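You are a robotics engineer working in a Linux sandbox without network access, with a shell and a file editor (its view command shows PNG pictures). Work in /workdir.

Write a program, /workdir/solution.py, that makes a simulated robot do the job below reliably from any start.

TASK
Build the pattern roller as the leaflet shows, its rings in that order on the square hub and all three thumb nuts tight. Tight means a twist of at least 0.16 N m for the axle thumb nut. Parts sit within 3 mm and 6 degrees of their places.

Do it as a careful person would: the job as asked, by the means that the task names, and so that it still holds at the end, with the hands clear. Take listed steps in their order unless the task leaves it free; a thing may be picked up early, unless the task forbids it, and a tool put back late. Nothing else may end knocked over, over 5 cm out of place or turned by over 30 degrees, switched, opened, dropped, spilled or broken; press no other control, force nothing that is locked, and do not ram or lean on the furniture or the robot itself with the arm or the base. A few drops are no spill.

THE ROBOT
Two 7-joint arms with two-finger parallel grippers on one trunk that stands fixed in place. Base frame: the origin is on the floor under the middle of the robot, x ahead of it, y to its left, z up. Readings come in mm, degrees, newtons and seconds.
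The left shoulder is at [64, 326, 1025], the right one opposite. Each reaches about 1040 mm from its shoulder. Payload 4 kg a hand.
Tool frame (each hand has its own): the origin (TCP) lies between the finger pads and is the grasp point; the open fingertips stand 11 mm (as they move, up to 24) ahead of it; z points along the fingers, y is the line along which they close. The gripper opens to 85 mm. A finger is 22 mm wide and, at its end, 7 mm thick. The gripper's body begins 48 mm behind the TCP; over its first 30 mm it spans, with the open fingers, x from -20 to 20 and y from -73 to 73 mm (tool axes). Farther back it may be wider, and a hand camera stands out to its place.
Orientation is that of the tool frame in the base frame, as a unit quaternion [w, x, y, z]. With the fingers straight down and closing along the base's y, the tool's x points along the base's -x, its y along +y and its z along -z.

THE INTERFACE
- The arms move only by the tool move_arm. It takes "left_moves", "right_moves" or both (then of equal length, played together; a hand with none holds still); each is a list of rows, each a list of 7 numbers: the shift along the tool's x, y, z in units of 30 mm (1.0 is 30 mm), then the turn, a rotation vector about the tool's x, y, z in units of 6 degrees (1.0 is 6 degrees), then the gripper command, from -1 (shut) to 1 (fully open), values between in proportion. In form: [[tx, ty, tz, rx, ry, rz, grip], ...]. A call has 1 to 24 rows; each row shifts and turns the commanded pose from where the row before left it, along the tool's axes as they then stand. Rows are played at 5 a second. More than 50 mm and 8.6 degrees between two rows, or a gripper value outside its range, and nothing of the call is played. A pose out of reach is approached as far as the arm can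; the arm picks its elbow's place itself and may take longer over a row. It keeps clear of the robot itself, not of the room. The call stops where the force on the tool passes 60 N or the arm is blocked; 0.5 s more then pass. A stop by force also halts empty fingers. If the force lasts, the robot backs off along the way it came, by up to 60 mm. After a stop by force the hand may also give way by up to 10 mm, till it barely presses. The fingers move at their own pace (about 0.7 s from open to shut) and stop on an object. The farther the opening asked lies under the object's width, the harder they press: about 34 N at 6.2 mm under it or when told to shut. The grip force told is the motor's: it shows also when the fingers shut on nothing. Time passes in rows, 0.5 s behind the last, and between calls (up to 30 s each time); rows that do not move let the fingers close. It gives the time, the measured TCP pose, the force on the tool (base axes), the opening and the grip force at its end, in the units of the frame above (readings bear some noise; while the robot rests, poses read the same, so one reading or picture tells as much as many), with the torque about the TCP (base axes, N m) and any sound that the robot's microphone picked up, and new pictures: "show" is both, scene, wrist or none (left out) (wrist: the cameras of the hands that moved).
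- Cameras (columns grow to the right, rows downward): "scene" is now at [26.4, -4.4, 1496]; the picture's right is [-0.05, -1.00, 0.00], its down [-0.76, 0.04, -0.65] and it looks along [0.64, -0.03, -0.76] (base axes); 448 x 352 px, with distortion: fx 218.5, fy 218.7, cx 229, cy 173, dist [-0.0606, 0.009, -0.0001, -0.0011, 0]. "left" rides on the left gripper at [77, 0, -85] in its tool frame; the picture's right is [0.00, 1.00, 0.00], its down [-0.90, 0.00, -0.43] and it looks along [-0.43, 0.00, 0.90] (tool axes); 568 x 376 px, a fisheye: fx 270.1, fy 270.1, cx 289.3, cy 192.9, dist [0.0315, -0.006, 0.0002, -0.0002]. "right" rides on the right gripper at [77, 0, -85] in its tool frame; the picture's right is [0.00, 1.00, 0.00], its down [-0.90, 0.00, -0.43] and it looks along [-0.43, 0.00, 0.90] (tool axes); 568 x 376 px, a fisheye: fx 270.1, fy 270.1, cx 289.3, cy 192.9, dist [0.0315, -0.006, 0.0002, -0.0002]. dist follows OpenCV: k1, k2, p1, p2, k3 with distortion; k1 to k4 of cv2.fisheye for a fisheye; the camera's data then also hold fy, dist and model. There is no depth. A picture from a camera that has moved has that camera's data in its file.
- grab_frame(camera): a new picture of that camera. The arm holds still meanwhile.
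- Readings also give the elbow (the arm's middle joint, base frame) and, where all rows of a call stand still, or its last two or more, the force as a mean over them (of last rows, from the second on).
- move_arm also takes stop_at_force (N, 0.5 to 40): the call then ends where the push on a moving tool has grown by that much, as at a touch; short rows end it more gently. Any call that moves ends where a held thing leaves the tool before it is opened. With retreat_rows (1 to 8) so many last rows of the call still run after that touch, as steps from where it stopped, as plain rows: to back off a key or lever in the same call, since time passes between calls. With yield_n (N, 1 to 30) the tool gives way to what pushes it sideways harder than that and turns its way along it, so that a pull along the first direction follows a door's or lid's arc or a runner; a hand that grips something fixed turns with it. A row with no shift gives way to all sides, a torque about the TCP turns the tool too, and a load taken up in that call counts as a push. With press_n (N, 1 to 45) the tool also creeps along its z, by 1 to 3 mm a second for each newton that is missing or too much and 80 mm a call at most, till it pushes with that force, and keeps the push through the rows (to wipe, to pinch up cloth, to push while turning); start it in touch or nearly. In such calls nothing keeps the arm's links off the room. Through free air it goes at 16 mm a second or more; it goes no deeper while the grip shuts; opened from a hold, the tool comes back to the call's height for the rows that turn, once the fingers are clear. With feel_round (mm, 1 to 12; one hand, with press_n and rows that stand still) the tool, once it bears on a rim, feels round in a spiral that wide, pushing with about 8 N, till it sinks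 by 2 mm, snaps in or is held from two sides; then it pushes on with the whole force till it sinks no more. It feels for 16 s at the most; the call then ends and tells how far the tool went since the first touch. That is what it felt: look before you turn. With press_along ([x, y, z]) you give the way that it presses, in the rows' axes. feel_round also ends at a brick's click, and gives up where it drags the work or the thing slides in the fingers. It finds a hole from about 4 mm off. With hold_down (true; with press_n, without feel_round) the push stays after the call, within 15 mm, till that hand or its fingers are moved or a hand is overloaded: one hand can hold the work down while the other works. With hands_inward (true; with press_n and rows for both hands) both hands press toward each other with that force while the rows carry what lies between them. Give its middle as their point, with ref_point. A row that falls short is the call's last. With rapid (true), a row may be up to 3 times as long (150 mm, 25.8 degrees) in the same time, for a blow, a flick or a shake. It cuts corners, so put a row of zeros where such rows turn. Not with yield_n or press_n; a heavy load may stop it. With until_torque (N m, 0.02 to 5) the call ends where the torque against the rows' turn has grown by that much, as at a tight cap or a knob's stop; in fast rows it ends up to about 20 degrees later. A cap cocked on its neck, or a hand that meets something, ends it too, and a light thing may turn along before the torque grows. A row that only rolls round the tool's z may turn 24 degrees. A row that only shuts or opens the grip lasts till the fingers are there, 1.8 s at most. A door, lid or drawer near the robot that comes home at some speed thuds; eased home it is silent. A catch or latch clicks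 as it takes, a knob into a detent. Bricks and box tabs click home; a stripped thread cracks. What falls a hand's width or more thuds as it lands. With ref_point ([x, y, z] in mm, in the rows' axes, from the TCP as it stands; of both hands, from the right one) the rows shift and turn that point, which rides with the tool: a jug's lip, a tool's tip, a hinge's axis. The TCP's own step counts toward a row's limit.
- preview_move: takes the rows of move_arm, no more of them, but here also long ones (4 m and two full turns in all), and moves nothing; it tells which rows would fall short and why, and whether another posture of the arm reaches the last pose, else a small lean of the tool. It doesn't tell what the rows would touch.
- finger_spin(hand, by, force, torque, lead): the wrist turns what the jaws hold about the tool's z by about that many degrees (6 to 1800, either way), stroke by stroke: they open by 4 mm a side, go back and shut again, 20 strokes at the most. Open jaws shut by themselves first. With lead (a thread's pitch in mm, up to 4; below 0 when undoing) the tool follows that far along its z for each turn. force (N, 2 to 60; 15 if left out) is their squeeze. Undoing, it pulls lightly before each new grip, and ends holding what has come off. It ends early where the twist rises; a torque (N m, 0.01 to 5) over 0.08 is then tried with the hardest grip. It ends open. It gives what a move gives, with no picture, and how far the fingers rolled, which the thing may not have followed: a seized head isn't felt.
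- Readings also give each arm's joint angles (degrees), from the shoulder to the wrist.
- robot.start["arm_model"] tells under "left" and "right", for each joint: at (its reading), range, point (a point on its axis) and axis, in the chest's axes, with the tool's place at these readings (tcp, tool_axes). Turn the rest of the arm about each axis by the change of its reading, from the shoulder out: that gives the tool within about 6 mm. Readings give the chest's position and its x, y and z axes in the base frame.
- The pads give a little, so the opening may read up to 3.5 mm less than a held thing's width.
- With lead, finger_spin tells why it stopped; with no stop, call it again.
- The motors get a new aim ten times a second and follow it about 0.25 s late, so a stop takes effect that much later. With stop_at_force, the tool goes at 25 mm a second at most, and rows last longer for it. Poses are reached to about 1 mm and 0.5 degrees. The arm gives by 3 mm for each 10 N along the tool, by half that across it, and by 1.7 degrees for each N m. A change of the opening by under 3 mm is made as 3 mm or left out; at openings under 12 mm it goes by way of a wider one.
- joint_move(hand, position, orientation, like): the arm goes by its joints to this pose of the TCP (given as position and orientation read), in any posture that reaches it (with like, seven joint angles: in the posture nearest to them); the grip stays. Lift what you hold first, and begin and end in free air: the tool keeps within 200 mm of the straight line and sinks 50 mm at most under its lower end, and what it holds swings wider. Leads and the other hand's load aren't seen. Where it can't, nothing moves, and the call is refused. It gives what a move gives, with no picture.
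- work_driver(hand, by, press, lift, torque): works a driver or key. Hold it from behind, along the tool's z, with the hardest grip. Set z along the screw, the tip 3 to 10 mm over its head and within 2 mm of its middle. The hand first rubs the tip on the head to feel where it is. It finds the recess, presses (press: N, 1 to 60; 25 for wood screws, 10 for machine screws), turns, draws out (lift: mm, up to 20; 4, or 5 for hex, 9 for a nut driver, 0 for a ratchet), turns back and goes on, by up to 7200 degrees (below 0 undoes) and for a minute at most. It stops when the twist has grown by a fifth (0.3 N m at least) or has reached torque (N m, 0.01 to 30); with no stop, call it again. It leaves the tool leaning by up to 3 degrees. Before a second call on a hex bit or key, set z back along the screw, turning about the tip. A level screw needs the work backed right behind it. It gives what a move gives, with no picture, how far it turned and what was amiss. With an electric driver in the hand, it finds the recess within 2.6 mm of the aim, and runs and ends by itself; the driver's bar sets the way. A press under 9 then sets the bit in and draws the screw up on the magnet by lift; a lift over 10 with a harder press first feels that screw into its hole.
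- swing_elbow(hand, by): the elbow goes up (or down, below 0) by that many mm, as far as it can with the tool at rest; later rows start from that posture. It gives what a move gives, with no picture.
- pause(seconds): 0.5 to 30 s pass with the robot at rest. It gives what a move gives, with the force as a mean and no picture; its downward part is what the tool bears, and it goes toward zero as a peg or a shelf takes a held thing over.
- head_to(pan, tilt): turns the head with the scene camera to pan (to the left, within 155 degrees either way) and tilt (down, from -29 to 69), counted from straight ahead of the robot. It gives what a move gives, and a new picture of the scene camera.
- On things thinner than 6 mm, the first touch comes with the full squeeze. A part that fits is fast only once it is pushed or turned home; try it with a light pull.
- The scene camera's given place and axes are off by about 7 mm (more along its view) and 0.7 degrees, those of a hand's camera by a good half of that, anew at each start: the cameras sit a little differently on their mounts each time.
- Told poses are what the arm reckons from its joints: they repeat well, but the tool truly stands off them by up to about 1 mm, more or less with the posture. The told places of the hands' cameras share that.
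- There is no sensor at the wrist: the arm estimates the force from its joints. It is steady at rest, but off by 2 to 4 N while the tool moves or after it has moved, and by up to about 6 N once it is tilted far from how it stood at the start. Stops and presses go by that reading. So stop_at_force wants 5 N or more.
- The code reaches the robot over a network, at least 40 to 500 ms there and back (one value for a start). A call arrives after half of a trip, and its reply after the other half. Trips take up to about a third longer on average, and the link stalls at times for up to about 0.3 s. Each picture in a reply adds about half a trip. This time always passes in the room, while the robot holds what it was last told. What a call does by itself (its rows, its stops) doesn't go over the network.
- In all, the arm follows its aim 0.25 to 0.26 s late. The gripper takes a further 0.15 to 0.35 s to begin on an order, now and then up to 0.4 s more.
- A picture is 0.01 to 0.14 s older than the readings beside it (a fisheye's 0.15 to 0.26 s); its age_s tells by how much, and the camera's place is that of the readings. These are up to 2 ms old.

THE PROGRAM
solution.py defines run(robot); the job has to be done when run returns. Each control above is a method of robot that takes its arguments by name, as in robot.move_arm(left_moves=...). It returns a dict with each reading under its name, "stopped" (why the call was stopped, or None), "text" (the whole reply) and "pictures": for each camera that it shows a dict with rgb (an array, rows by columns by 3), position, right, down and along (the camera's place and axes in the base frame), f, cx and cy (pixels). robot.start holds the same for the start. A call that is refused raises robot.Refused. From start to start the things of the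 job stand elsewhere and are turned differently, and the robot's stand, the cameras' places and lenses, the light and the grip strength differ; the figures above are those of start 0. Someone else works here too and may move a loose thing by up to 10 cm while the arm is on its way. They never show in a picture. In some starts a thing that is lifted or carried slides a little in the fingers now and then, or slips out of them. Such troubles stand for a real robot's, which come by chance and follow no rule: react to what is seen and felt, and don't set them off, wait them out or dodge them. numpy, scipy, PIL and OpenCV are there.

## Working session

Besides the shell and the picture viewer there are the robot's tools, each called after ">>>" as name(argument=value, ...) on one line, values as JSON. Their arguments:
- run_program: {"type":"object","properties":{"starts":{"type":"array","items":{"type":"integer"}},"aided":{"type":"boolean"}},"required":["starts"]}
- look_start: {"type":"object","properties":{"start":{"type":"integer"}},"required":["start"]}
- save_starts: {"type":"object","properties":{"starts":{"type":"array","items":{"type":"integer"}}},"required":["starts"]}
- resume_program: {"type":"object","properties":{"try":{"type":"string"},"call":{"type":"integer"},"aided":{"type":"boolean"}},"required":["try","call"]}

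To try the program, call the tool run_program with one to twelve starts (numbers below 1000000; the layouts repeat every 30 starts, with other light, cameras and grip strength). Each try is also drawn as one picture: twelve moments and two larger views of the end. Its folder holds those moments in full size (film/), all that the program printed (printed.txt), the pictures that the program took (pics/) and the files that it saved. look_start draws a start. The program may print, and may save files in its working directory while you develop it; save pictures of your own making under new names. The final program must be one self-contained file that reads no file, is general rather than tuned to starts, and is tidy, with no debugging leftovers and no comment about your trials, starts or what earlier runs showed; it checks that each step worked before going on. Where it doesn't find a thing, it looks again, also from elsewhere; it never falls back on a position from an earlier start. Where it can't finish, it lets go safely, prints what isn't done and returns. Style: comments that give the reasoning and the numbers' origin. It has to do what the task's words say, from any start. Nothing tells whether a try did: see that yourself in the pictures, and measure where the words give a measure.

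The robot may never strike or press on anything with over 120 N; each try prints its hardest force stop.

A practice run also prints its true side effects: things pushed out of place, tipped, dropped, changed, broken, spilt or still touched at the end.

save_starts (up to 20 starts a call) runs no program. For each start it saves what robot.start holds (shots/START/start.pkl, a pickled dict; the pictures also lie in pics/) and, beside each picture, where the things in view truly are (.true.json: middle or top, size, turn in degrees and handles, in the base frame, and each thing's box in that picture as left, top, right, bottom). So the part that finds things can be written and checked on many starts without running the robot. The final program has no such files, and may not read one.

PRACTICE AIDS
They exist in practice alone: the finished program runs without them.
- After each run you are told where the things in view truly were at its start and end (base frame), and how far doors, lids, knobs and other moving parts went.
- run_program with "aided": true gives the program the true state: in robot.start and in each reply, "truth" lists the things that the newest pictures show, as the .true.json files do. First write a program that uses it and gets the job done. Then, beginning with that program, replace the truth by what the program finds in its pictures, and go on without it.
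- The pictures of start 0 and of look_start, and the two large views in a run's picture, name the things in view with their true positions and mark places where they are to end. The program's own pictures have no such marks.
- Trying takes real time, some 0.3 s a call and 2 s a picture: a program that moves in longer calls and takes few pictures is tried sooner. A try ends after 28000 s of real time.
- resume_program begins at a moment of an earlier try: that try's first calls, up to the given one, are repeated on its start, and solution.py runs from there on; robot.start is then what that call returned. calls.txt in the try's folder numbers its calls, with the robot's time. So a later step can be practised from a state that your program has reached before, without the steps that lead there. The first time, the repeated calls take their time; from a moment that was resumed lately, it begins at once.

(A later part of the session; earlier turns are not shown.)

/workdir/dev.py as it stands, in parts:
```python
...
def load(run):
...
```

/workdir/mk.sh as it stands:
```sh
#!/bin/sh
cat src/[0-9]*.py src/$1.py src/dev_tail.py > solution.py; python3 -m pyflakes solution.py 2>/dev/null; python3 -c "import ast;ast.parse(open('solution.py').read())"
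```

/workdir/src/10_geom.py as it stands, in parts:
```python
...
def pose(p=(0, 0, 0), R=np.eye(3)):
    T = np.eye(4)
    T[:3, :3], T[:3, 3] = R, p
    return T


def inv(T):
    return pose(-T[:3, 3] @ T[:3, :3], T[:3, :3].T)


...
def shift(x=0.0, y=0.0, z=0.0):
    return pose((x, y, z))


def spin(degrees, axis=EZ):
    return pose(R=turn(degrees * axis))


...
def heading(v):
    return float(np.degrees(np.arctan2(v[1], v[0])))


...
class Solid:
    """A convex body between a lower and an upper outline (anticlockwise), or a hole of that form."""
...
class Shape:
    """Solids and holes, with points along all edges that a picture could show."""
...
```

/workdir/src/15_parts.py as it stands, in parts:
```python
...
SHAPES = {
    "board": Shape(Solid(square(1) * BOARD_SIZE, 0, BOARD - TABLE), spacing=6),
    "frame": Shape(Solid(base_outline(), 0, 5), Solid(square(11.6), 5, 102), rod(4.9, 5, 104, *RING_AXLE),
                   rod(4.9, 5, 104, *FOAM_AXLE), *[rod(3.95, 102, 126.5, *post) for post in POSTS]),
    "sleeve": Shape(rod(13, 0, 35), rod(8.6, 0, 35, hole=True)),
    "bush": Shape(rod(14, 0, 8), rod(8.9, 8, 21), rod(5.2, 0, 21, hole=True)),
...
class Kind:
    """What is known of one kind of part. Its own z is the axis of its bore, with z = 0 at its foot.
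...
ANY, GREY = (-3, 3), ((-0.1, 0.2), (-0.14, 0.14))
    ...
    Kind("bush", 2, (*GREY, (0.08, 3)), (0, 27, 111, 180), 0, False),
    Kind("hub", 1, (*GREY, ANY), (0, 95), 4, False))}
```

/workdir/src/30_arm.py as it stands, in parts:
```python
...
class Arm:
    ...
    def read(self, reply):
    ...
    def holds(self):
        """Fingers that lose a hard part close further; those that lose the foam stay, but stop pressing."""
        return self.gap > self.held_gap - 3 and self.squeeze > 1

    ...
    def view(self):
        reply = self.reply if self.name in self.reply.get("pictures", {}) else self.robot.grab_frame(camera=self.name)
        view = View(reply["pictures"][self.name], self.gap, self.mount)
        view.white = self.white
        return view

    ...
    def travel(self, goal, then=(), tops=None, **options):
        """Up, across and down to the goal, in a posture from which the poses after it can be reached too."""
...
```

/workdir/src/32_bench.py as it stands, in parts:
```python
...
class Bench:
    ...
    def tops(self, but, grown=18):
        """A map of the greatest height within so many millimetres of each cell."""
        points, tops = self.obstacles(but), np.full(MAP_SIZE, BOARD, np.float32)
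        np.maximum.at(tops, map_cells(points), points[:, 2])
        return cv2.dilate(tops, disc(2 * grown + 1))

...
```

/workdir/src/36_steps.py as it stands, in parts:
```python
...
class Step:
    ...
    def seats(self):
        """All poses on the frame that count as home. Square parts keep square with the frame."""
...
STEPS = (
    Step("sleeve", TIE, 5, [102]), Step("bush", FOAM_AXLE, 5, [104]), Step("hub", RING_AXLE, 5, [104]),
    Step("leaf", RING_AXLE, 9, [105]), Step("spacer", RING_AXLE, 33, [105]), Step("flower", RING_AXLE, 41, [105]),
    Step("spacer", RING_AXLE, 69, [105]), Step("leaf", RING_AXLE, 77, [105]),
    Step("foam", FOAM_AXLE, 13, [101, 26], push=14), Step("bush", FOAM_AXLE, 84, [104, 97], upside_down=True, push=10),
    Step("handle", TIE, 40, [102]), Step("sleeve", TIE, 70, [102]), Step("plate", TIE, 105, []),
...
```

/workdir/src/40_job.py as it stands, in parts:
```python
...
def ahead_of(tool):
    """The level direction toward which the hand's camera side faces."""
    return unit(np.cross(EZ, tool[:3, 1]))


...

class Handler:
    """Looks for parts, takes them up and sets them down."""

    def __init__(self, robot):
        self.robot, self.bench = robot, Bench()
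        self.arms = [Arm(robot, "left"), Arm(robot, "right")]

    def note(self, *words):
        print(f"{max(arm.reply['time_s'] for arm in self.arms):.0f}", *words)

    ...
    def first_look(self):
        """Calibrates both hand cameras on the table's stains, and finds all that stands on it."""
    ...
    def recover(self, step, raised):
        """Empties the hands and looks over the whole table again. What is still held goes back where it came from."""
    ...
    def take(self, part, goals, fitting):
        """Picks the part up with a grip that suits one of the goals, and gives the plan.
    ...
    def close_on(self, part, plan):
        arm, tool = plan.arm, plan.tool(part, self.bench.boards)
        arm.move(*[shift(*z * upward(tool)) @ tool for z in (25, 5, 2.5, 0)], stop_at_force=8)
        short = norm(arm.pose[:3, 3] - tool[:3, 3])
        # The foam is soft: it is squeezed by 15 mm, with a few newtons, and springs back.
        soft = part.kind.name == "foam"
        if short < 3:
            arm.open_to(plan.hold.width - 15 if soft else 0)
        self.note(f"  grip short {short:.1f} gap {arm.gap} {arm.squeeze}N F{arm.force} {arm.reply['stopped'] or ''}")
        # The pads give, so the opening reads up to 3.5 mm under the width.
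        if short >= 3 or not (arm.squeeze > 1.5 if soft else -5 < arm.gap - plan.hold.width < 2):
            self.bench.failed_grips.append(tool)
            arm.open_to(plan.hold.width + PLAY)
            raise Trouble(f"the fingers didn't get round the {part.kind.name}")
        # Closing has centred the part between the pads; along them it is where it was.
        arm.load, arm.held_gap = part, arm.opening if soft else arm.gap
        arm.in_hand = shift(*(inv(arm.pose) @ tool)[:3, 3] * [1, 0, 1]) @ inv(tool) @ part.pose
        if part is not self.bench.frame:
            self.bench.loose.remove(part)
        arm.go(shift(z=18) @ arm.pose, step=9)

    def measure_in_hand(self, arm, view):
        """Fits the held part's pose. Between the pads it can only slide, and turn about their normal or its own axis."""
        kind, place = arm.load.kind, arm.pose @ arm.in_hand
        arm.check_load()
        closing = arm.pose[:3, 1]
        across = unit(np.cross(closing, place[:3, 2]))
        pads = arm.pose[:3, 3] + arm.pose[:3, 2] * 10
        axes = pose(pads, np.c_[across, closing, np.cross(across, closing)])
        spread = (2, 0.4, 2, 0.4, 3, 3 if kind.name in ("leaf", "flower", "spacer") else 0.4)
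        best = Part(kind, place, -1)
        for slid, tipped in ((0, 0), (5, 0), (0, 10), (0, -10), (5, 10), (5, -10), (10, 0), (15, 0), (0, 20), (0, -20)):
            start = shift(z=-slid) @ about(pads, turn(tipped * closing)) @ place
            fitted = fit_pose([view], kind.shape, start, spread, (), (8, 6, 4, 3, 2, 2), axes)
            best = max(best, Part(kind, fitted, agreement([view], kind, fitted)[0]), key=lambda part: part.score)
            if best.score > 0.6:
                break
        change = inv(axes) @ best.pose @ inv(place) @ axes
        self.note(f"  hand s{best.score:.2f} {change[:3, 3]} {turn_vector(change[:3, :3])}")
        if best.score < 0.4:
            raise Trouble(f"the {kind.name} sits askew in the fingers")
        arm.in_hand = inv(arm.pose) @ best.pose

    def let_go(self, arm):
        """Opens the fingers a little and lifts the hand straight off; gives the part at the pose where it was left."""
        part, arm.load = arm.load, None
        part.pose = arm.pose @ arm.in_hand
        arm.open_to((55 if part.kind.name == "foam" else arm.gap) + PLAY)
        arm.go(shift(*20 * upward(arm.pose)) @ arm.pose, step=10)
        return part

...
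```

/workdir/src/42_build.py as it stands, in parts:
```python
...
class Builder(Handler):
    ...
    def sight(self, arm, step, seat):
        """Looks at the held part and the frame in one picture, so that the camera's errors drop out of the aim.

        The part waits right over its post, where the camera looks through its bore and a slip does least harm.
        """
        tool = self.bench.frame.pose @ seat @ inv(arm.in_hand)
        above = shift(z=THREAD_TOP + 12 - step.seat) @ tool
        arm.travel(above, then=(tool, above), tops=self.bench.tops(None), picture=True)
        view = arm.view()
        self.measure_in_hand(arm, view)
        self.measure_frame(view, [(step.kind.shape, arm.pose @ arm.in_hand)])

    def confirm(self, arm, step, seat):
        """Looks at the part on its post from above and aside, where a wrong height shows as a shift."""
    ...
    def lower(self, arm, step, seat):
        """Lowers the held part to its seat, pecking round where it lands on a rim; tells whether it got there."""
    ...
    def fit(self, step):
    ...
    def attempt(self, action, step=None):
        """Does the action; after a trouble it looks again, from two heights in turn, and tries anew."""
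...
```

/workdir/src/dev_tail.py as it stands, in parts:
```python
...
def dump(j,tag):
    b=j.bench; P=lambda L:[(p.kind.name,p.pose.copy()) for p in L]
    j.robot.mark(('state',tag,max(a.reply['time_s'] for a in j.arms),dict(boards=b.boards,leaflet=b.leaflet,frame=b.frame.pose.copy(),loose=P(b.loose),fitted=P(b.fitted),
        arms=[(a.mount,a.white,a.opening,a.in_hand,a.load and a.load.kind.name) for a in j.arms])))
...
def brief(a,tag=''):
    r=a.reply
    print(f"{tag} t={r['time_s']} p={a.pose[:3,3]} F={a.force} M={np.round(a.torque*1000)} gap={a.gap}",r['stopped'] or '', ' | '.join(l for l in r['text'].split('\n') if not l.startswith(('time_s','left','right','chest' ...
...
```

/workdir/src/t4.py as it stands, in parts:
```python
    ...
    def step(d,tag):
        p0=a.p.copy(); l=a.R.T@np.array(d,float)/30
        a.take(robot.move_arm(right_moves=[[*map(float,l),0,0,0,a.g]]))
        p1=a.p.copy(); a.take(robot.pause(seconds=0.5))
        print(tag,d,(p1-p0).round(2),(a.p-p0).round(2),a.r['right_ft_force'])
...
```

View /workdir/v/s.png

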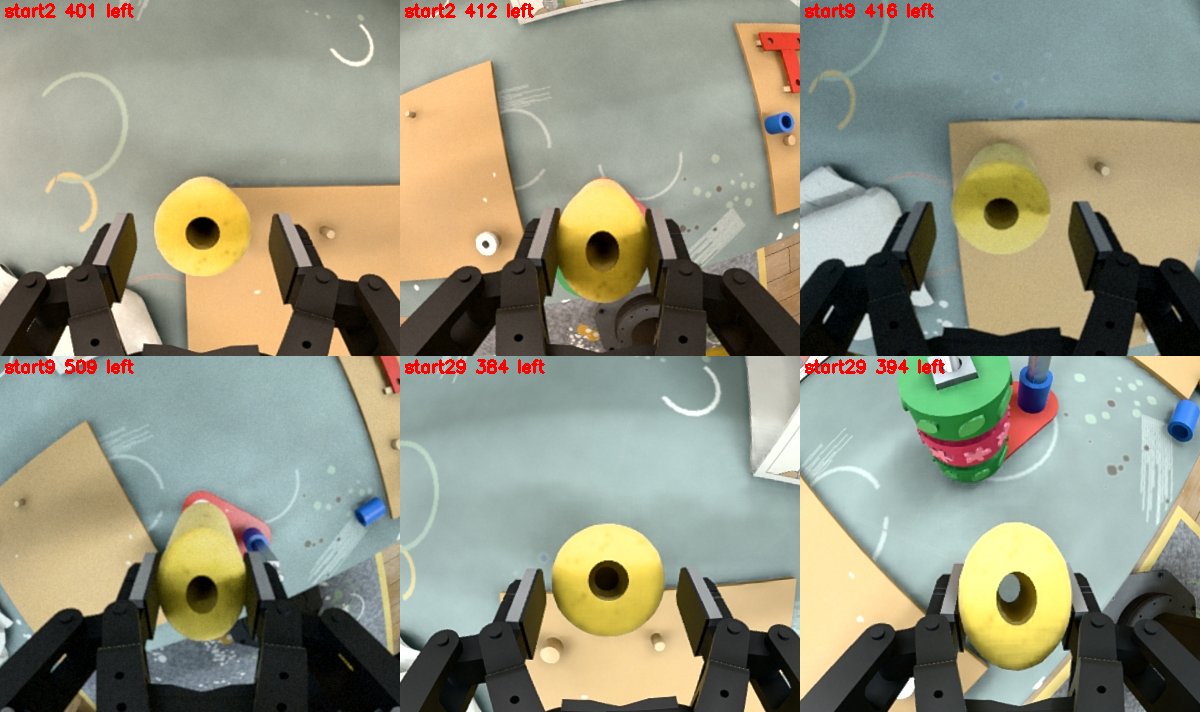

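```bash
cd /workdir
python3 - <<'E'
import re
s=open('src/15_parts.py').read()
s=s.replace('''    Kind("hub", 1, (*GREY, ANY), (0, 95), 4, False))}
''','''    Kind("hub", 1, (*GREY, ANY), (0, 95), 4, False))}


@lru_cache(None)
def squeezed_foam(gap):
    """The foam between fingers that close along its x: it turns oval over all its length."""
    narrow, shape = [gap / 55, 1], SHAPES["foam"]
    solids = [Solid(s.form[0] * narrow, *s.form[1:3], s.form[3] * narrow, hole=s.hole)
              for s in shape.solids + shape.holes]
    return Kind("foam", 1, (ANY,) * 3, (0,), shape=Shape(*solids))
''')
open('src/15_parts.py','w').write(s)
s=open('src/40_job.py').read()
s=s.replace('''        closing = arm.pose[:3, 1]
        across''','''        closing, twist = arm.pose[:3, 1], np.eye(4)
        if kind.name == "foam":
            kind, twist = squeezed_foam(min(55, round(arm.gap))), spin(heading(closing @ place[:3, :3]))
            place = place @ twist
        across''')
s=s.replace('''        arm.in_hand = inv(arm.pose) @ best.pose
''','''        arm.in_hand = inv(arm.pose) @ best.pose @ inv(twist)
''')
s=s.replace("plan.hold.width - 15 if soft","plan.hold.width - SQUEEZE if soft").replace("arm.squeeze > 1.5 if soft","True if soft")
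s=s.replace("class Handler:","SQUEEZE = 5\n\n\nclass Handler:")
open('src/40_job.py','w').write(s)
s=open('src/30_arm.py').read()
s=s.replace("return self.gap > self.held_gap - 3 and self.squeeze > 1","return self.gap > self.held_gap - 3 and (self.squeeze > 1 or self.load.kind.name == 'foam')")
open('src/30_arm.py','w').write(s)
s=open('src/42_build.py').read()
s=s.replace('''        arm.travel(above, then=(tool, above), tops=self.bench.tops(None), picture=True)
''','''        waiting = shift(*-60 * (step.kind.name == "foam") * ahead_of(above)) @ above
        arm.travel(waiting, then=(above, tool, above), tops=self.bench.tops(None), picture=True)
''')
s=s.replace('''        The part waits right over its post, where the camera looks through its bore and a slip does least harm.
''','''        The part waits right over its post, where the camera looks through its bore and a slip does least harm.
        Only the foam, which would hide the frame from there, waits 60 mm short.
''')
open('src/42_build.py','w').write(s)
E
cat > src/t11.py <<'E'
TAIL=3
def main(robot):
    global SQUEEZE
    j=Builder(robot); b=j.bench; j.first_look(); j.attempt(j.place_frame); j.attempt(lambda: j.fit(STEPS[1]),STEPS[1]); dump(j,'foam')
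    st=STEPS[8]; order=list(np.roll([4,6,9],int(abs(robot.start['left_position'][0]*10))%3))
    for SQUEEZE in order:
        j.note('STEP squeeze',SQUEEZE)
        try:
            part=[p for p in b.loose if p.kind is st.kind][0]
            plan=j.take(part,[(b.frame.pose@s,0.) for s in st.seats()],True); arm,seat=plan.arm,inv(b.frame.pose)@plan.goal
            brief(arm,f'lifted {arm.squeeze}')
            j.sight(arm,st,seat); brief(arm,f'sight {arm.squeeze}')
            ok=j.lower(arm,st,seat); brief(arm,f'low {arm.squeeze} {ok}')
            j.measure_in_hand(arm,arm.view())
            part=j.let_go(arm); b.loose.append(part); b.loose.remove(part)
            j.confirm(arm,st,seat); part.pose=b.frame.pose@seat; b.loose.append(part)
        except (Trouble,robot.Refused) as t:
            j.note('TROUBLE',t); j.recover(st,0)
E
./mk.sh t11
```

```text
(no output)
```

>>> run_program(starts=[0,2,8,9,14,29])

```text
start 0: the program ran to its end; ended at 361 s after 142 calls; force stops 0; side effects: none; picture: runs/024_start0/film.png
truly, at the start (base frame, mm): pattern roller frame middle [719.0, -42.0, 803.0], turned 10.0 degrees; square hub middle [718.0, 286.0, 798.0], turned -128.0 degrees; leaf ring middle [565.0, 372.0, 760.0], turned -95.0 degrees; ring spacer middle [654.0, 276.0, 752.0], turned -95.0 degrees; flower ring middle [710.0, 155.0, 762.0], turned -132.0 degrees; ring spacer middle [622.0, 178.0, 752.0], turned -10.0 degrees; leaf ring middle [656.0, 364.0, 760.0], turned -95.0 degrees; flanged bush middle [573.0, 280.0, 758.0], turned 179.0 degrees; foam feed sleeve middle [823.0, 371.0, 787.0], turned -86.0 degrees; flanged bush middle [552.0, 199.0, 760.0], turned -95.0 degrees; tie sleeve middle [685.0, -146.0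, 752.0], turned -5.0 degrees; tie sleeve middle [669.0, -396.0, 765.0], turned -55.0 degrees; roller handle middle [758.0, -343.0, 763.0], turned 85.0 degrees; top plate middle [751.0, -254.0, 759.0], turned -95.0 degrees; axle thumb nut middle [510.0, -300.0, 747.0], turned -106.0 degrees; axle thumb nut middle [569.0, -193.0, 755.0], turned -60.0 degrees
truly, at the end (base frame, mm): pattern roller frame middle [622.0, 24.0, 803.0], turned -30.0 degrees; square hub middle [718.0, 286.0, 798.0], turned -128.0 degrees; leaf ring middle [565.0, 372.0, 760.0], turned -95.0 degrees; ring spacer middle [654.0, 276.0, 752.0], turned -95.0 degrees; flower ring middle [710.0, 155.0, 762.0], turned -132.0 degrees; ring spacer middle [622.0, 178.0, 752.0], turned -10.0 degrees; leaf ring middle [656.0, 364.0, 760.0], turned -95.0 degrees; foam feed sleeve middle [664.0, 37.0, 795.0], turned -142.0 degrees; flanged bush middle [552.0, 199.0, 760.0], turned -95.0 degrees; tie sleeve middle [685.0, -146.0, 752.0], turned -5.0 degrees; tie sleeve middle [669.0, -396.0, 765.0], turned -55.0 degrees; roller handle middle [758.0, -343.0, 763.0], turned 85.0 degrees; top plate middle [751.0, -254.0, 759.0], turned -95.0 degrees; axle thumb nut middle [510.0, -300.0, 747.0], turned -106.0 degrees; axle thumb nut middle [569.0, -193.0, 755.0], turned -60.0 degrees; axle thumb nut middle [612.0, -366.0, 755.0], turned -60.0 degrees
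305 TROUBLE the left arm was stopped: stopped in row 1 (left hand): the held thing left the tool; the commanded pose is now the measured one
310   down [ 0.6 -0.1 -2. ] F[-1.2  0.   1.1] 
361 stock 0.69 lea84 lea72 flo72 sle81 sle74 pla77 han70 nut74 nut79 nut79 spa81 spa68 hub78 foa65 bus63

start 2: the program ran to its end; ended at 306 s after 120 calls; force stops 0; side effects: none; picture: runs/024_start2/film.png
truly, at the start (base frame, mm): pattern roller frame middle [684.0, -17.0, 803.0], turned -168.0 degrees; square hub middle [745.0, 377.0, 798.0], turned -136.0 degrees; leaf ring middle [611.0, 395.0, 760.0], turned 88.0 degrees; ring spacer middle [587.0, 258.0, 750.0], turned 177.0 degrees; flower ring middle [857.0, 177.0, 762.0], turned -174.0 degrees; ring spacer middle [697.0, 152.0, 752.0], turned -43.0 degrees; leaf ring middle [726.0, 285.0, 760.0], turned -37.0 degrees; flanged bush middle [640.0, 278.0, 758.0], turned -91.0 degrees; foam feed sleeve middle [860.0, 387.0, 790.0], turned 166.0 degrees; flanged bush middle [639.0, 193.0, 760.0], turned -91.0 degrees; tie sleeve middle [698.0, -210.0, 765.0], turned -4.0 degrees; tie sleeve middle [732.0, -359.0, 765.0], turned -72.0 degrees; roller handle middle [853.0, -404.0, 762.0], turned -131.0 degrees; top plate middle [782.0, -271.0, 759.0], turned -93.0 degrees; axle thumb nut middle [562.0, -317.0, 752.0], turned 75.0 degrees; axle thumb nut middle [604.0, -433.0, 755.0], turned 145.0 degrees
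truly, at the end (base frame, mm): pattern roller frame middle [619.0, 24.0, 803.0], turned -30.0 degrees; square hub middle [745.0, 377.0, 798.0], turned -136.0 degrees; leaf ring middle [611.0, 395.0, 760.0], turned 88.0 degrees; ring spacer middle [587.0, 258.0, 750.0], turned 177.0 degrees; flower ring middle [857.0, 177.0, 762.0], turned -174.0 degrees; ring spacer middle [697.0, 152.0, 752.0], turned -43.0 degrees; leaf ring middle [726.0, 285.0, 760.0], turned -37.0 degrees; foam feed sleeve middle [661.0, 38.0, 795.0], turned 138.0 degrees; flanged bush middle [639.0, 193.0, 760.0], turned -91.0 degrees; tie sleeve middle [698.0, -210.0, 765.0], turned -4.0 degrees; tie sleeve middle [732.0, -359.0, 765.0], turned -72.0 degrees; roller handle middle [853.0, -404.0, 762.0], turned -131.0 degrees; top plate middle [782.0, -271.0, 759.0], turned -93.0 degrees; axle thumb nut middle [562.0, -317.0, 752.0], turned 75.0 degrees; axle thumb nut middle [604.0, -433.0, 755.0], turned 145.0 degrees; axle thumb nut middle [740.0, -424.0, 755.0], turned 169.0 degrees
255 TROUBLE the left arm was stopped: stopped in row 2 (left hand): the held thing left the tool; the commanded pose is now the measured one
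260   down [ 0.9 -0.2  6.1] F[0.2 0.5 0.4] stopped in row 5 (left hand): the force on the tool changed by as much as was asked; the commanded pose now lies on the row's line, as far along as the tool got
306 stock 0.81 lea90 lea91 flo91 sle91 sle89 pla83 han69 nut83 nut81 spa89 spa83 bus78 hub85 foa83 nut67

start 8: the program ran to its end; ended at 475 s after 172 calls; force stops 0; side effects: none; picture: runs/024_start8/film.png
truly, at the start (base frame, mm): pattern roller frame middle [703.0, -52.0, 803.0], turned 131.0 degrees; square hub middle [673.0, 248.0, 798.0], turned 125.0 degrees; leaf ring middle [581.0, 344.0, 760.0], turned 114.0 degrees; ring spacer middle [512.0, 242.0, 749.0], turned -84.0 degrees; flower ring middle [746.0, 123.0, 760.0], turned 138.0 degrees; ring spacer middle [662.0, 180.0, 752.0], turned -90.0 degrees; leaf ring middle [678.0, 354.0, 760.0], turned -148.0 degrees; flanged bush middle [525.0, 154.0, 758.0], turned -85.0 degrees; foam feed sleeve middle [817.0, 290.0, 787.0], turned 76.0 degrees; flanged bush middle [567.0, 180.0, 760.0], turned -90.0 degrees; tie sleeve middle [760.0, -149.0, 752.0], turned -2.0 degrees; tie sleeve middle [627.0, -311.0, 765.0], turned 28.0 degrees; roller handle middle [566.0, -457.0, 755.0], turned 92.0 degrees; top plate middle [740.0, -250.0, 759.0], turned -94.0 degrees; axle thumb nut middle [535.0, -179.0, 755.0], turned -39.0 degrees; axle thumb nut middle [516.0, -286.0, 751.0], turned 158.0 degrees
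truly, at the end (base frame, mm): pattern roller frame middle [610.0, 37.0, 803.0], turned -32.0 degrees; square hub middle [673.0, 248.0, 798.0], turned 125.0 degrees; leaf ring middle [581.0, 344.0, 760.0], turned 114.0 degrees; ring spacer middle [512.0, 242.0, 749.0], turned -84.0 degrees; flower ring middle [746.0, 123.0, 760.0], turned 138.0 degrees; ring spacer middle [662.0, 180.0, 752.0], turned -90.0 degrees; leaf ring middle [678.0, 354.0, 760.0], turned -148.0 degrees; foam feed sleeve middle [652.0, 50.0, 795.0], turned 25.0 degrees; flanged bush middle [567.0, 180.0, 760.0], turned -90.0 degrees; tie sleeve middle [760.0, -149.0, 752.0], turned -2.0 degrees; tie sleeve middle [627.0, -311.0, 765.0], turned 28.0 degrees; roller handle middle [566.0, -457.0, 755.0], turned 92.0 degrees; top plate middle [740.0, -250.0, 759.0], turned -94.0 degrees; axle thumb nut middle [535.0, -179.0, 755.0], turned -39.0 degrees; axle thumb nut middle [516.0, -286.0, 751.0], turned 158.0 degrees; axle thumb nut middle [779.0, -343.0, 755.0], turned 14.0 degrees
469   hand s0.60 [0.2 0.3 2. ] [0.2 0.2 0. ]
474   frame s0.82 [ 0.  -0.7  0.2] 58.4
474   confirm 0.95 dz -0.0 yaw 0.0

start 9: the program ran to its end; ended at 446 s after 181 calls; force stops 0; side effects: none; picture: runs/024_start9/film.png
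truly, at the start (base frame, mm): pattern roller frame middle [644.0, -38.0, 803.0], turned -147.0 degrees; square hub middle [762.0, 246.0, 798.0], turned -114.0 degrees; leaf ring middle [557.0, 342.0, 760.0], turned -87.0 degrees; ring spacer middle [636.0, 278.0, 752.0], turned 179.0 degrees; flower ring middle [759.0, 153.0, 762.0], turned 174.0 degrees; ring spacer middle [649.0, 132.0, 752.0], turned -61.0 degrees; leaf ring middle [660.0, 365.0, 760.0], turned 54.0 degrees; flanged bush middle [573.0, 229.0, 758.0], turned 128.0 degrees; foam feed sleeve middle [749.0, 351.0, 790.0], turned -87.0 degrees; flanged bush middle [567.0, 169.0, 760.0], turned -87.0 degrees; tie sleeve middle [552.0, -147.0, 752.0], turned 6.0 degrees; tie sleeve middle [488.0, -234.0, 752.0], turned -83.0 degrees; roller handle middle [736.0, -430.0, 763.0], turned 52.0 degrees; top plate middle [733.0, -255.0, 759.0], turned -90.0 degrees; axle thumb nut middle [560.0, -379.0, 755.0], turned 23.0 degrees; axle thumb nut middle [549.0, -456.0, 749.0], turned -164.0 degrees
truly, at the end (base frame, mm): pattern roller frame middle [601.0, 42.0, 803.0], turned -31.0 degrees; square hub middle [762.0, 246.0, 798.0], turned -114.0 degrees; leaf ring middle [557.0, 342.0, 760.0], turned -87.0 degrees; ring spacer middle [636.0, 278.0, 752.0], turned 179.0 degrees; flower ring middle [759.0, 154.0, 762.0], turned 174.0 degrees; ring spacer middle [649.0, 133.0, 752.0], turned -61.0 degrees; leaf ring middle [659.0, 366.0, 760.0], turned 54.0 degrees; foam feed sleeve middle [642.0, 56.0, 795.0], turned -94.0 degrees; flanged bush middle [567.0, 170.0, 760.0], turned -87.0 degrees; tie sleeve middle [552.0, -147.0, 752.0], turned 6.0 degrees; tie sleeve middle [488.0, -234.0, 752.0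], turned -83.0 degrees; roller handle middle [736.0, -430.0, 763.0], turned 52.0 degrees; top plate middle [733.0, -255.0, 759.0], turned -90.0 degrees; axle thumb nut middle [560.0, -379.0, 755.0], turned 23.0 degrees; axle thumb nut middle [549.0, -456.0, 749.0], turned -164.0 degrees; axle thumb nut middle [730.0, -339.0, 755.0], turned 82.0 degrees
441   hand s0.59 [ 0.9 -0.4  0.5] [-0.  -1.5 -0.1]
446   frame s0.79 [-0.2 -0.  -0.2] 59.9
446   confirm 0.92 dz -0.6 yaw 0.0

start 14: the program ran to its end; ended at 343 s after 125 calls; force stops 0; side effects: none; picture: runs/024_start14/film.png
truly, at the start (base frame, mm): pattern roller frame middle [559.0, 56.0, 803.0], turned -171.0 degrees; square hub middle [731.0, 418.0, 798.0], turned 158.0 degrees; leaf ring middle [505.0, 441.0, 759.0], turned -149.0 degrees; ring spacer middle [676.0, 323.0, 752.0], turned -5.0 degrees; flower ring middle [789.0, 297.0, 761.0], turned -54.0 degrees; ring spacer middle [613.0, 253.0, 752.0], turned 163.0 degrees; leaf ring middle [598.0, 385.0, 760.0], turned 44.0 degrees; flanged bush middle [711.0, 225.0, 754.0], turned -29.0 degrees; foam feed sleeve middle [788.0, 485.0, 790.0], turned 172.0 degrees; flanged bush middle [549.0, 289.0, 760.0], turned -92.0 degrees; tie sleeve middle [639.0, -185.0, 765.0], turned -31.0 degrees; tie sleeve middle [595.0, -240.0, 765.0], turned 174.0 degrees; roller handle middle [782.0, -244.0, 763.0], turned -144.0 degrees; top plate middle [734.0, -122.0, 759.0], turned -83.0 degrees; axle thumb nut middle [701.0, -292.0, 755.0], turned 141.0 degrees; axle thumb nut middle [541.0, -323.0, 752.0], turned -52.0 degrees
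truly, at the end (base frame, mm): pattern roller frame middle [611.0, 58.0, 803.0], turned -30.0 degrees; square hub middle [731.0, 418.0, 798.0], turned 158.0 degrees; leaf ring middle [505.0, 441.0, 759.0], turned -149.0 degrees; ring spacer middle [676.0, 323.0, 752.0], turned -5.0 degrees; flower ring middle [789.0, 297.0, 761.0], turned -54.0 degrees; ring spacer middle [613.0, 253.0, 752.0], turned 163.0 degrees; leaf ring middle [598.0, 385.0, 760.0], turned 44.0 degrees; foam feed sleeve middle [652.0, 72.0, 795.0], turned 140.0 degrees; flanged bush middle [549.0, 289.0, 760.0], turned -92.0 degrees; tie sleeve middle [639.0, -185.0, 765.0], turned -31.0 degrees; tie sleeve middle [595.0, -240.0, 765.0], turned 174.0 degrees; roller handle middle [782.0, -244.0, 763.0], turned -144.0 degrees; top plate middle [734.0, -122.0, 759.0], turned -83.0 degrees; axle thumb nut middle [701.0, -292.0, 755.0], turned 141.0 degrees; axle thumb nut middle [541.0, -323.0, 752.0], turned -52.0 degrees; axle thumb nut middle [621.0, -284.0, 755.0], turned 0.0 degrees
338   hand s0.70 [0.1 0.2 1.4] [-0.1  0.9  0. ]
342   frame s0.81 [ 0.4 -0.3 -0.2] 60.2
342   confirm 0.90 dz -0.7 yaw 0.0

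start 29: the program ran to its end; ended at 349 s after 131 calls; force stops 0; side effects: none; picture: runs/024_start29/film.png
truly, at the start (base frame, mm): pattern roller frame middle [674.0, 98.0, 803.0], turned -65.0 degrees; square hub middle [740.0, 387.0, 798.0], turned 15.0 degrees; leaf ring middle [512.0, 423.0, 758.0], turned -7.0 degrees; ring spacer middle [618.0, 347.0, 752.0], turned 91.0 degrees; flower ring middle [757.0, 277.0, 762.0], turned -90.0 degrees; ring spacer middle [686.0, 296.0, 752.0], turned 117.0 degrees; leaf ring middle [648.0, 429.0, 760.0], turned -35.0 degrees; flanged bush middle [510.0, 222.0, 750.0], turned -26.0 degrees; foam feed sleeve middle [822.0, 408.0, 787.0], turned -5.0 degrees; flanged bush middle [567.0, 280.0, 760.0], turned -90.0 degrees; tie sleeve middle [761.0, -231.0, 765.0], turned 105.0 degrees; tie sleeve middle [516.0, -47.0, 752.0], turned 6.0 degrees; roller handle middle [752.0, -310.0, 763.0], turned 80.0 degrees; top plate middle [733.0, -155.0, 759.0], turned -90.0 degrees; axle thumb nut middle [647.0, -78.0, 751.0], turned -7.0 degrees; axle thumb nut middle [511.0, -132.0, 750.0], turned 93.0 degrees
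truly, at the end (base frame, mm): pattern roller frame middle [651.0, 74.0, 803.0], turned -30.0 degrees; square hub middle [740.0, 387.0, 798.0], turned 15.0 degrees; leaf ring middle [512.0, 423.0, 758.0], turned -7.0 degrees; ring spacer middle [618.0, 347.0, 752.0], turned 91.0 degrees; flower ring middle [757.0, 277.0, 762.0], turned -90.0 degrees; ring spacer middle [686.0, 296.0, 752.0], turned 117.0 degrees; leaf ring middle [648.0, 429.0, 760.0], turned -35.0 degrees; foam feed sleeve middle [693.0, 87.0, 795.0], turned -46.0 degrees; flanged bush middle [567.0, 280.0, 760.0], turned -90.0 degrees; tie sleeve middle [761.0, -231.0, 765.0], turned 105.0 degrees; tie sleeve middle [516.0, -47.0, 752.0], turned 6.0 degrees; roller handle middle [752.0, -310.0, 763.0], turned 80.0 degrees; top plate middle [733.0, -155.0, 759.0], turned -90.0 degrees; axle thumb nut middle [647.0, -78.0, 751.0], turned -7.0 degrees; axle thumb nut middle [511.0, -132.0, 750.0], turned 93.0 degrees; axle thumb nut middle [623.0, -211.0, 755.0], turned -117.0 degrees
345   hand s0.78 [-2.9 -0.2  6.5] [-0.  -3.7 -0. ]
349   frame s0.83 [-0.5 -0.1 -0.2] 59.9
349   confirm 0.92 dz -0.9 yaw 0.0
```

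```bash
cd /workdir && for s in 0 2 8 9 14 29; do echo "== $s"; awk '/STEP sq/{p=1} p' runs/024_start$s/notes.txt | grep -v "look\|stock" | sed 's/; the commanded.*//; s/stopped in row/row/; s/(left hand)//; s/M=\[[^]]*\]//; s/t=[^ ]* p=\[[^]]*\]//' | cut -c1-110 | head -36; done
```

```text
== 0
218 STEP squeeze 6
218  plan foam left cost 1.1 at [823. 370. 786.] tilt 11 pick az9/l24 put az-45/l35
229   grip short 0.5 gap 49.3 2.1N F[-0.9 -0.3  1. ] row 1 : the held thing left the tool
lifted 0.9  F=[-1.2 -1.5 -0.4]  gap=49.3  
235   hand s0.62 [-1.5  1.5 -0.3] [-0.   1.8  0. ]
235   frame s0.76 [-0.  -0.5 -0.2] 60.4
sight 0.8  F=[-1.9  0.3 -2. ]  gap=49.3  
248   lower h12.1/13 off[0. 0.] F[-3.   0.9  2.2] 
low 4.7 True  F=[-3.   0.9  2.2]  gap=50.5  
248   hand s0.72 [ 0.3 -0.1  1.2] [ 0.  -2.3  0.1]
253   frame s0.73 [-0.6 -0.   0. ] 60.1
253   confirm 0.92 dz -0.5 yaw 0.0
253 STEP squeeze 9
253  plan foam left cost 0.2 at [663.  37. 794.] tilt 0 pick az-6/l24 put az-6/l24
263   grip short 0.6 gap 48.4 9.3N F[-0.6 -0.3  0.8] 
lifted 7.7  F=[-2.5  0.3 -0.5]  gap=47.6  
266   hand s0.62 [-1.   1.3  0.9] [-0.2 -0.4  0.1]
266   frame s0.84 [0.2 0.4 0. ] 60.2
sight 1.4  F=[-1.1 -0.5 -0.9]  gap=45.5  
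279   lower h10.8/13 off[0. 0.] F[-0.8  1.6  0.8] 
low 9.4 True  F=[-0.8  1.6  0.8]  gap=48.4  
279   hand s0.51 [-0.6  0.4  2.8] [-0.1 -1.4 -0. ]
284   frame s0.82 [-0.4 -0.3 -0.1] 59.9
284   confirm 0.94 dz -0.1 yaw 0.0
284 STEP squeeze 4
284  plan foam left cost 0.2 at [663.  36. 794.] tilt 0 pick az-6/l24 put az-6/l24
304   grip short 0.4 gap 49.6 0.1N F[-1.7 -0.4  0.2] 
305 TROUBLE the left arm was stopped: row 1 : the held thing left the tool
310   down [ 0.6 -0.1 -2. ] F[-1.2  0.   1.1] 
== 2
166 STEP squeeze 6
166  plan foam left cost 0.7 at [859. 387. 790.] tilt 0 pick az12/l24 put az-17/l24
188   grip short 0.6 gap 49.3 1.2N F[-0.6 -0.1  1.9] 
lifted 1.6  F=[ 0.6  0.2 -1.4]  gap=49.3  
195   hand s0.69 [-0.6  0.9 -1.5] [-0.4  0.3  0.2]
195   frame s0.85 [ 0.5  0.7 -0.3] 59.9
sight 1.0  F=[ 0.3  0.9 -0.9]  gap=49.3  
209   lower h12.1/13 off[0. 0.] F[ 0.1 -0.1  3.9] 
low 5.5 True  F=[ 0.1 -0.1  3.9]  gap=50.6  
209   hand s0.72 [ 0.1 -0.1  0.3] [-0.2 -1.9  0. ]
214   frame s0.80 [-0.  -0.5 -0.2] 60.4
214   confirm 0.98 dz 0.6 yaw 0.0
214 STEP squeeze 9
214  plan foam left cost 0.2 at [660.  38. 793.] tilt 0 pick az-15/l24 put az-15/l24
223   grip short 0.3 gap 50.6 15.5N F[-0.1  0.3  2.4] 
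lifted 16.6  F=[ 0.7  0.8 -2.8]  gap=50.9  
227   hand s0.68 [-0.5  0.8 -0.7] [-0.   0.   0.2]
227   frame s0.83 [-0.7  0.3 -0.1] 60.0
sight 1.8  F=[-0.2 -0.7 -1.7]  gap=46.4  heard: thud
240   lower h12.4/13 off[0. 0.] F[-0.7 -0.8  1.7] 
low 11.4 True  F=[-0.7 -0.8  1.7]  gap=49.3  
240   hand s0.68 [ 0.1 -0.   0.7] [-0.  -0.5 -0. ]
245   frame s0.78 [ 0.6 -0.3  0.1] 60.4
245   confirm 0.98 dz 0.2 yaw 0.0
245 STEP squeeze 4
245  plan foam left cost 0.2 at [660.  38. 793.] tilt 0 pick az-15/l24 put az-15/l24
254   grip short 0.9 gap 49.6 16.6N F[-0.4 -0.1  1.4] 
255 TROUBLE the left arm was stopped: row 2 : the held thing left the tool
260   down [ 0.9 -0.2  6.1] F[0.2 0.5 0.4] row 5 : the force on the tool changed by as much as was asked
== 8
279 STEP squeeze 6
279  plan foam left cost 1.2 at [815. 289. 787.] tilt 14 pick az-0/l21 put az-47/l35
320 TROUBLE the foam is no longer where it was
373 STEP squeeze 9
373  plan foam left cost 1.1 at [882. 295. 782.] tilt 0 pick az-1/l35 put az-47/l35
414   grip short 1.0 gap 46.8 4.5N F[ 1.4  1.5 -0.4] row 1 : the held thing left the tool
lifted 1.5  F=[ 0.5  1.7 -0.7]  gap=46.5  
421   hand s0.62 [-1.8  1.5 -1.3] [-0.1  0.5  0.1]
421   frame s0.76 [-0.2  0.6 -0.2] 58.3
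sight 1.6  F=[0.  1.4 0. ]  gap=46.5  
433   lower h20.8/13 off[0. 0.] F[ 0.2  2.5 -0.3] row 2
433   hand s0.62 [0.3 0.3 4.9] [0.  1.4 0.1]
438   lower h13.8/13 off[0.9 0. ] F[-1.2  2.5  5. ] 
low 3.3 True  F=[-1.2  2.5  5. ]  gap=46.8  
438   hand s0.40 [0.6 0.  6.6] [0.1 6.6 0. ]
444   frame s0.74 [-0.8  0.9 -0.4] 58.2
444   confirm 0.90 dz -0.7 yaw 0.0
444 STEP squeeze 4
444  plan foam left cost 0.1 at [650.  50. 793.] tilt 0 pick az-17/l24 put az-17/l24
453   grip short 1.1 gap 50.4 0.9N F[-0.4  2.  -0.1] 
lifted 0.9  F=[-1.3  1.6 -1.7]  gap=50.4  
457   hand s0.60 [-0.8  0.9  1.1] [-0.4 -0.5  0.1]
457   frame s0.84 [ 0.6 -0.9  0.1] 58.0
sight 0.9  F=[ 0.1  1.5 -0.8]  gap=50.4  
469   lower h14.3/13 off[0. 0.] F[ 0.7  1.6 -0.1] row 2
low 0.5 True  F=[ 0.7  1.6 -0.1]  gap=50.4 row 21 : the held thing left the tool
469   hand s0.60 [0.2 0.3 2. ] [0.2 0.2 0. ]
474   frame s0.82 [ 0.  -0.7  0.2] 58.4
474   confirm 0.95 dz -0.0 yaw 0.0
== 9
232 STEP squeeze 4
232  plan foam left cost 0.1 at [748. 352. 790.] tilt 0 pick az-4/l24 put az-18/l24
243   grip short 1.0 gap 52.4 0.3N F[-0.5  0.2  3. ] 
244 TROUBLE the left arm was stopped: row 1 : the held thing left the tool
249   down [ 0.6 -0.1 -0.5] F[-1.  -0.2  3.8] 
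294 STEP squeeze 6
294  plan foam left cost 0.2 at [750. 353. 790.] tilt 0 pick az4/l24 put az-10/l24
332   grip short 1.0 gap 52.9 0.6N F[-0.1  0.   2.9] 
334 TROUBLE the left arm was stopped: row 2 : the held thing left the tool
338   down [ 0.6 -0.  19.5] F[-0.8  0.   1.5] row 2 : the force on the tool changed by as much as was asked
389 STEP squeeze 9
389  plan foam left cost 0.1 at [747. 353. 790.] tilt 0 pick az-4/l24 put az-19/l24
423   grip short 1.1 gap 45.9 1.4N F[-0.9 -2.   4.2] 
lifted 1.1  F=[1.  0.5 1.9]  gap=46.5  
429   hand s0.62 [-1.2  0.1  0.1] [ 0.4  0.7 -0. ]
429   frame s0.78 [-1.7  0.7  0.2] 59.0
sight 1.3  F=[-1.1  1.3  2.6]  gap=46.5  
441   lower h13.3/13 off[0. 0.] F[ 1.1 -0.8  6.2] 
low 9.0 True  F=[ 1.1 -0.8  6.2]  gap=48.4  
441   hand s0.59 [ 0.9 -0.4  0.5] [-0.  -1.5 -0.1]
446   frame s0.79 [-0.2 -0.  -0.2] 59.9
446   confirm 0.92 dz -0.6 yaw 0.0
== 14
244 STEP squeeze 9
244  plan foam left cost 0.1 at [786. 484. 790.] tilt 0 pick az19/l24 put az-16/l24
256   grip short 0.7 gap 47.4 1.9N F[0.2 1.6 4.6] 
lifted 1.6  F=[-1.2  1.6  0.6]  gap=46.7  
263   hand s0.70 [-0.3  1.9 -2.5] [-0.1  0.5  0.3]
263   frame s0.84 [-0.4  0.  -0.1] 60.1
sight 1.3  F=[-0.4  1.6  1.1]  gap=46.7  
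277   lower h10.4/13 off[0. 0.] F[0.3 0.4 3.6] 
low 13.9 True  F=[0.3 0.4 3.6]  gap=49.9  
277   hand s0.69 [-0.5  0.   3.2] [-0.1 -1.2  0. ]
282   frame s0.78 [ 0.4 -0.6  0.1] 60.7
282   confirm 0.95 dz -0.3 yaw 0.0
282 STEP squeeze 4
282  plan foam left cost 0.1 at [650.  72. 793.] tilt 0 pick az-15/l24 put az-15/l24
291   grip short 1.0 gap 51.2 0.8N F[0.6 1.4 2.6] row 1 : the held thing left the tool
lifted 1.0  F=[-1.   0.5 -0.5]  gap=51.2  
295   hand s0.65 [-0.3  1.8  0.2] [-0.3  0.5  0.2]
295   frame s0.88 [-0.7  0.4  0. ] 60.0
sight 1.2  F=[-0.3 -0.1  0.2]  gap=51.2  
308   lower h11.1/13 off[0. 0.] F[0.3 0.9 5.4] 
low 2.1 True  F=[0.3 0.9 5.4]  gap=51.5  
308   hand s0.74 [0.5 0.1 1. ] [-0.1  0.2  0. ]
313   frame s0.80 [ 0.4 -0.5 -0. ] 60.6
313   confirm 0.91 dz -0.2 yaw 0.0
313 STEP squeeze 6
313  plan foam left cost 0.1 at [650.  72. 793.] tilt 0 pick az-15/l24 put az-15/l24
322   grip short 0.4 gap 50.6 2.4N F[-1.3  2.7  2.6] 
lifted 1.7  F=[ 0.2  0.9 -1.9]  gap=49.9  
326   hand s0.67 [ 0.   1.9 -0.8] [-0.6  0.8  0.2]
326   frame s0.85 [-0.7  0.4  0. ] 59.6
sight 0.7  F=[-0.3  0.5  1.2]  gap=49.6  
338   lower h13.3/13 off[0. 0.] F[-1.7  1.   1.7] row 2
low 1.9 True  F=[-1.7  1.   1.7]  gap=49.9 row 23 : the held thing left the tool
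338   hand s0.70 [0.1 0.2 1.4] [-0.1  0.9  0. ]
342   frame s0.81 [ 0.4 -0.3 -0.2] 60.2
342   confirm 0.90 dz -0.7 yaw 0.0
== 29
142 STEP squeeze 6
142  plan foam left cost 1.8 at [820. 410. 786.] tilt 12 pick az-1/l23 put az-9/l35
152   grip short 0.3 gap 49.7 0.6N F[-1.5 -1.4  1.3] 
153 TROUBLE the left arm was stopped: row 2 : the held thing left the tool
158   down [ 0.4  0.4 -0.6] F[ 0.  -0.7  1.9] 
217 STEP squeeze 9
217  plan foam left cost 2.9 at [821. 411. 786.] tilt 11 pick az11/l24 put az64/l35
244   grip short 0.6 gap 46.8 1.9N F[-0.8 -1.9  2. ] 
246 TROUBLE the left arm was stopped: row 2 : the held thing left the tool
296 STEP squeeze 4
296  plan foam left cost 2.1 at [824. 412. 786.] tilt 11 pick az-0/l24 put az-42/l35
327   grip short 0.6 gap 51.6 0.9N F[-0.5 -2.4  0.1] 
lifted 0.1  F=[ 0.8 -4.3 -1.7]  gap=51.6  
333   hand s0.75 [-0.   0.3 -1.4] [-0. -2. -0.]
333   frame s0.75 [-0.5  0.2 -0.2] 60.3
sight 1.3  F=[-0.4 -2.2 -0.3]  gap=51.6  
345   lower h10.4/13 off[0. 0.] F[-1.3 -1.5 -0.9] 
low 1.0 True  F=[-1.3 -1.5 -0.9]  gap=51.6  
345   hand s0.78 [-2.9 -0.2  6.5] [-0.  -3.7 -0. ]
349   frame s0.83 [-0.5 -0.1 -0.2] 59.9
349   confirm 0.92 dz -0.9 yaw 0.0
```

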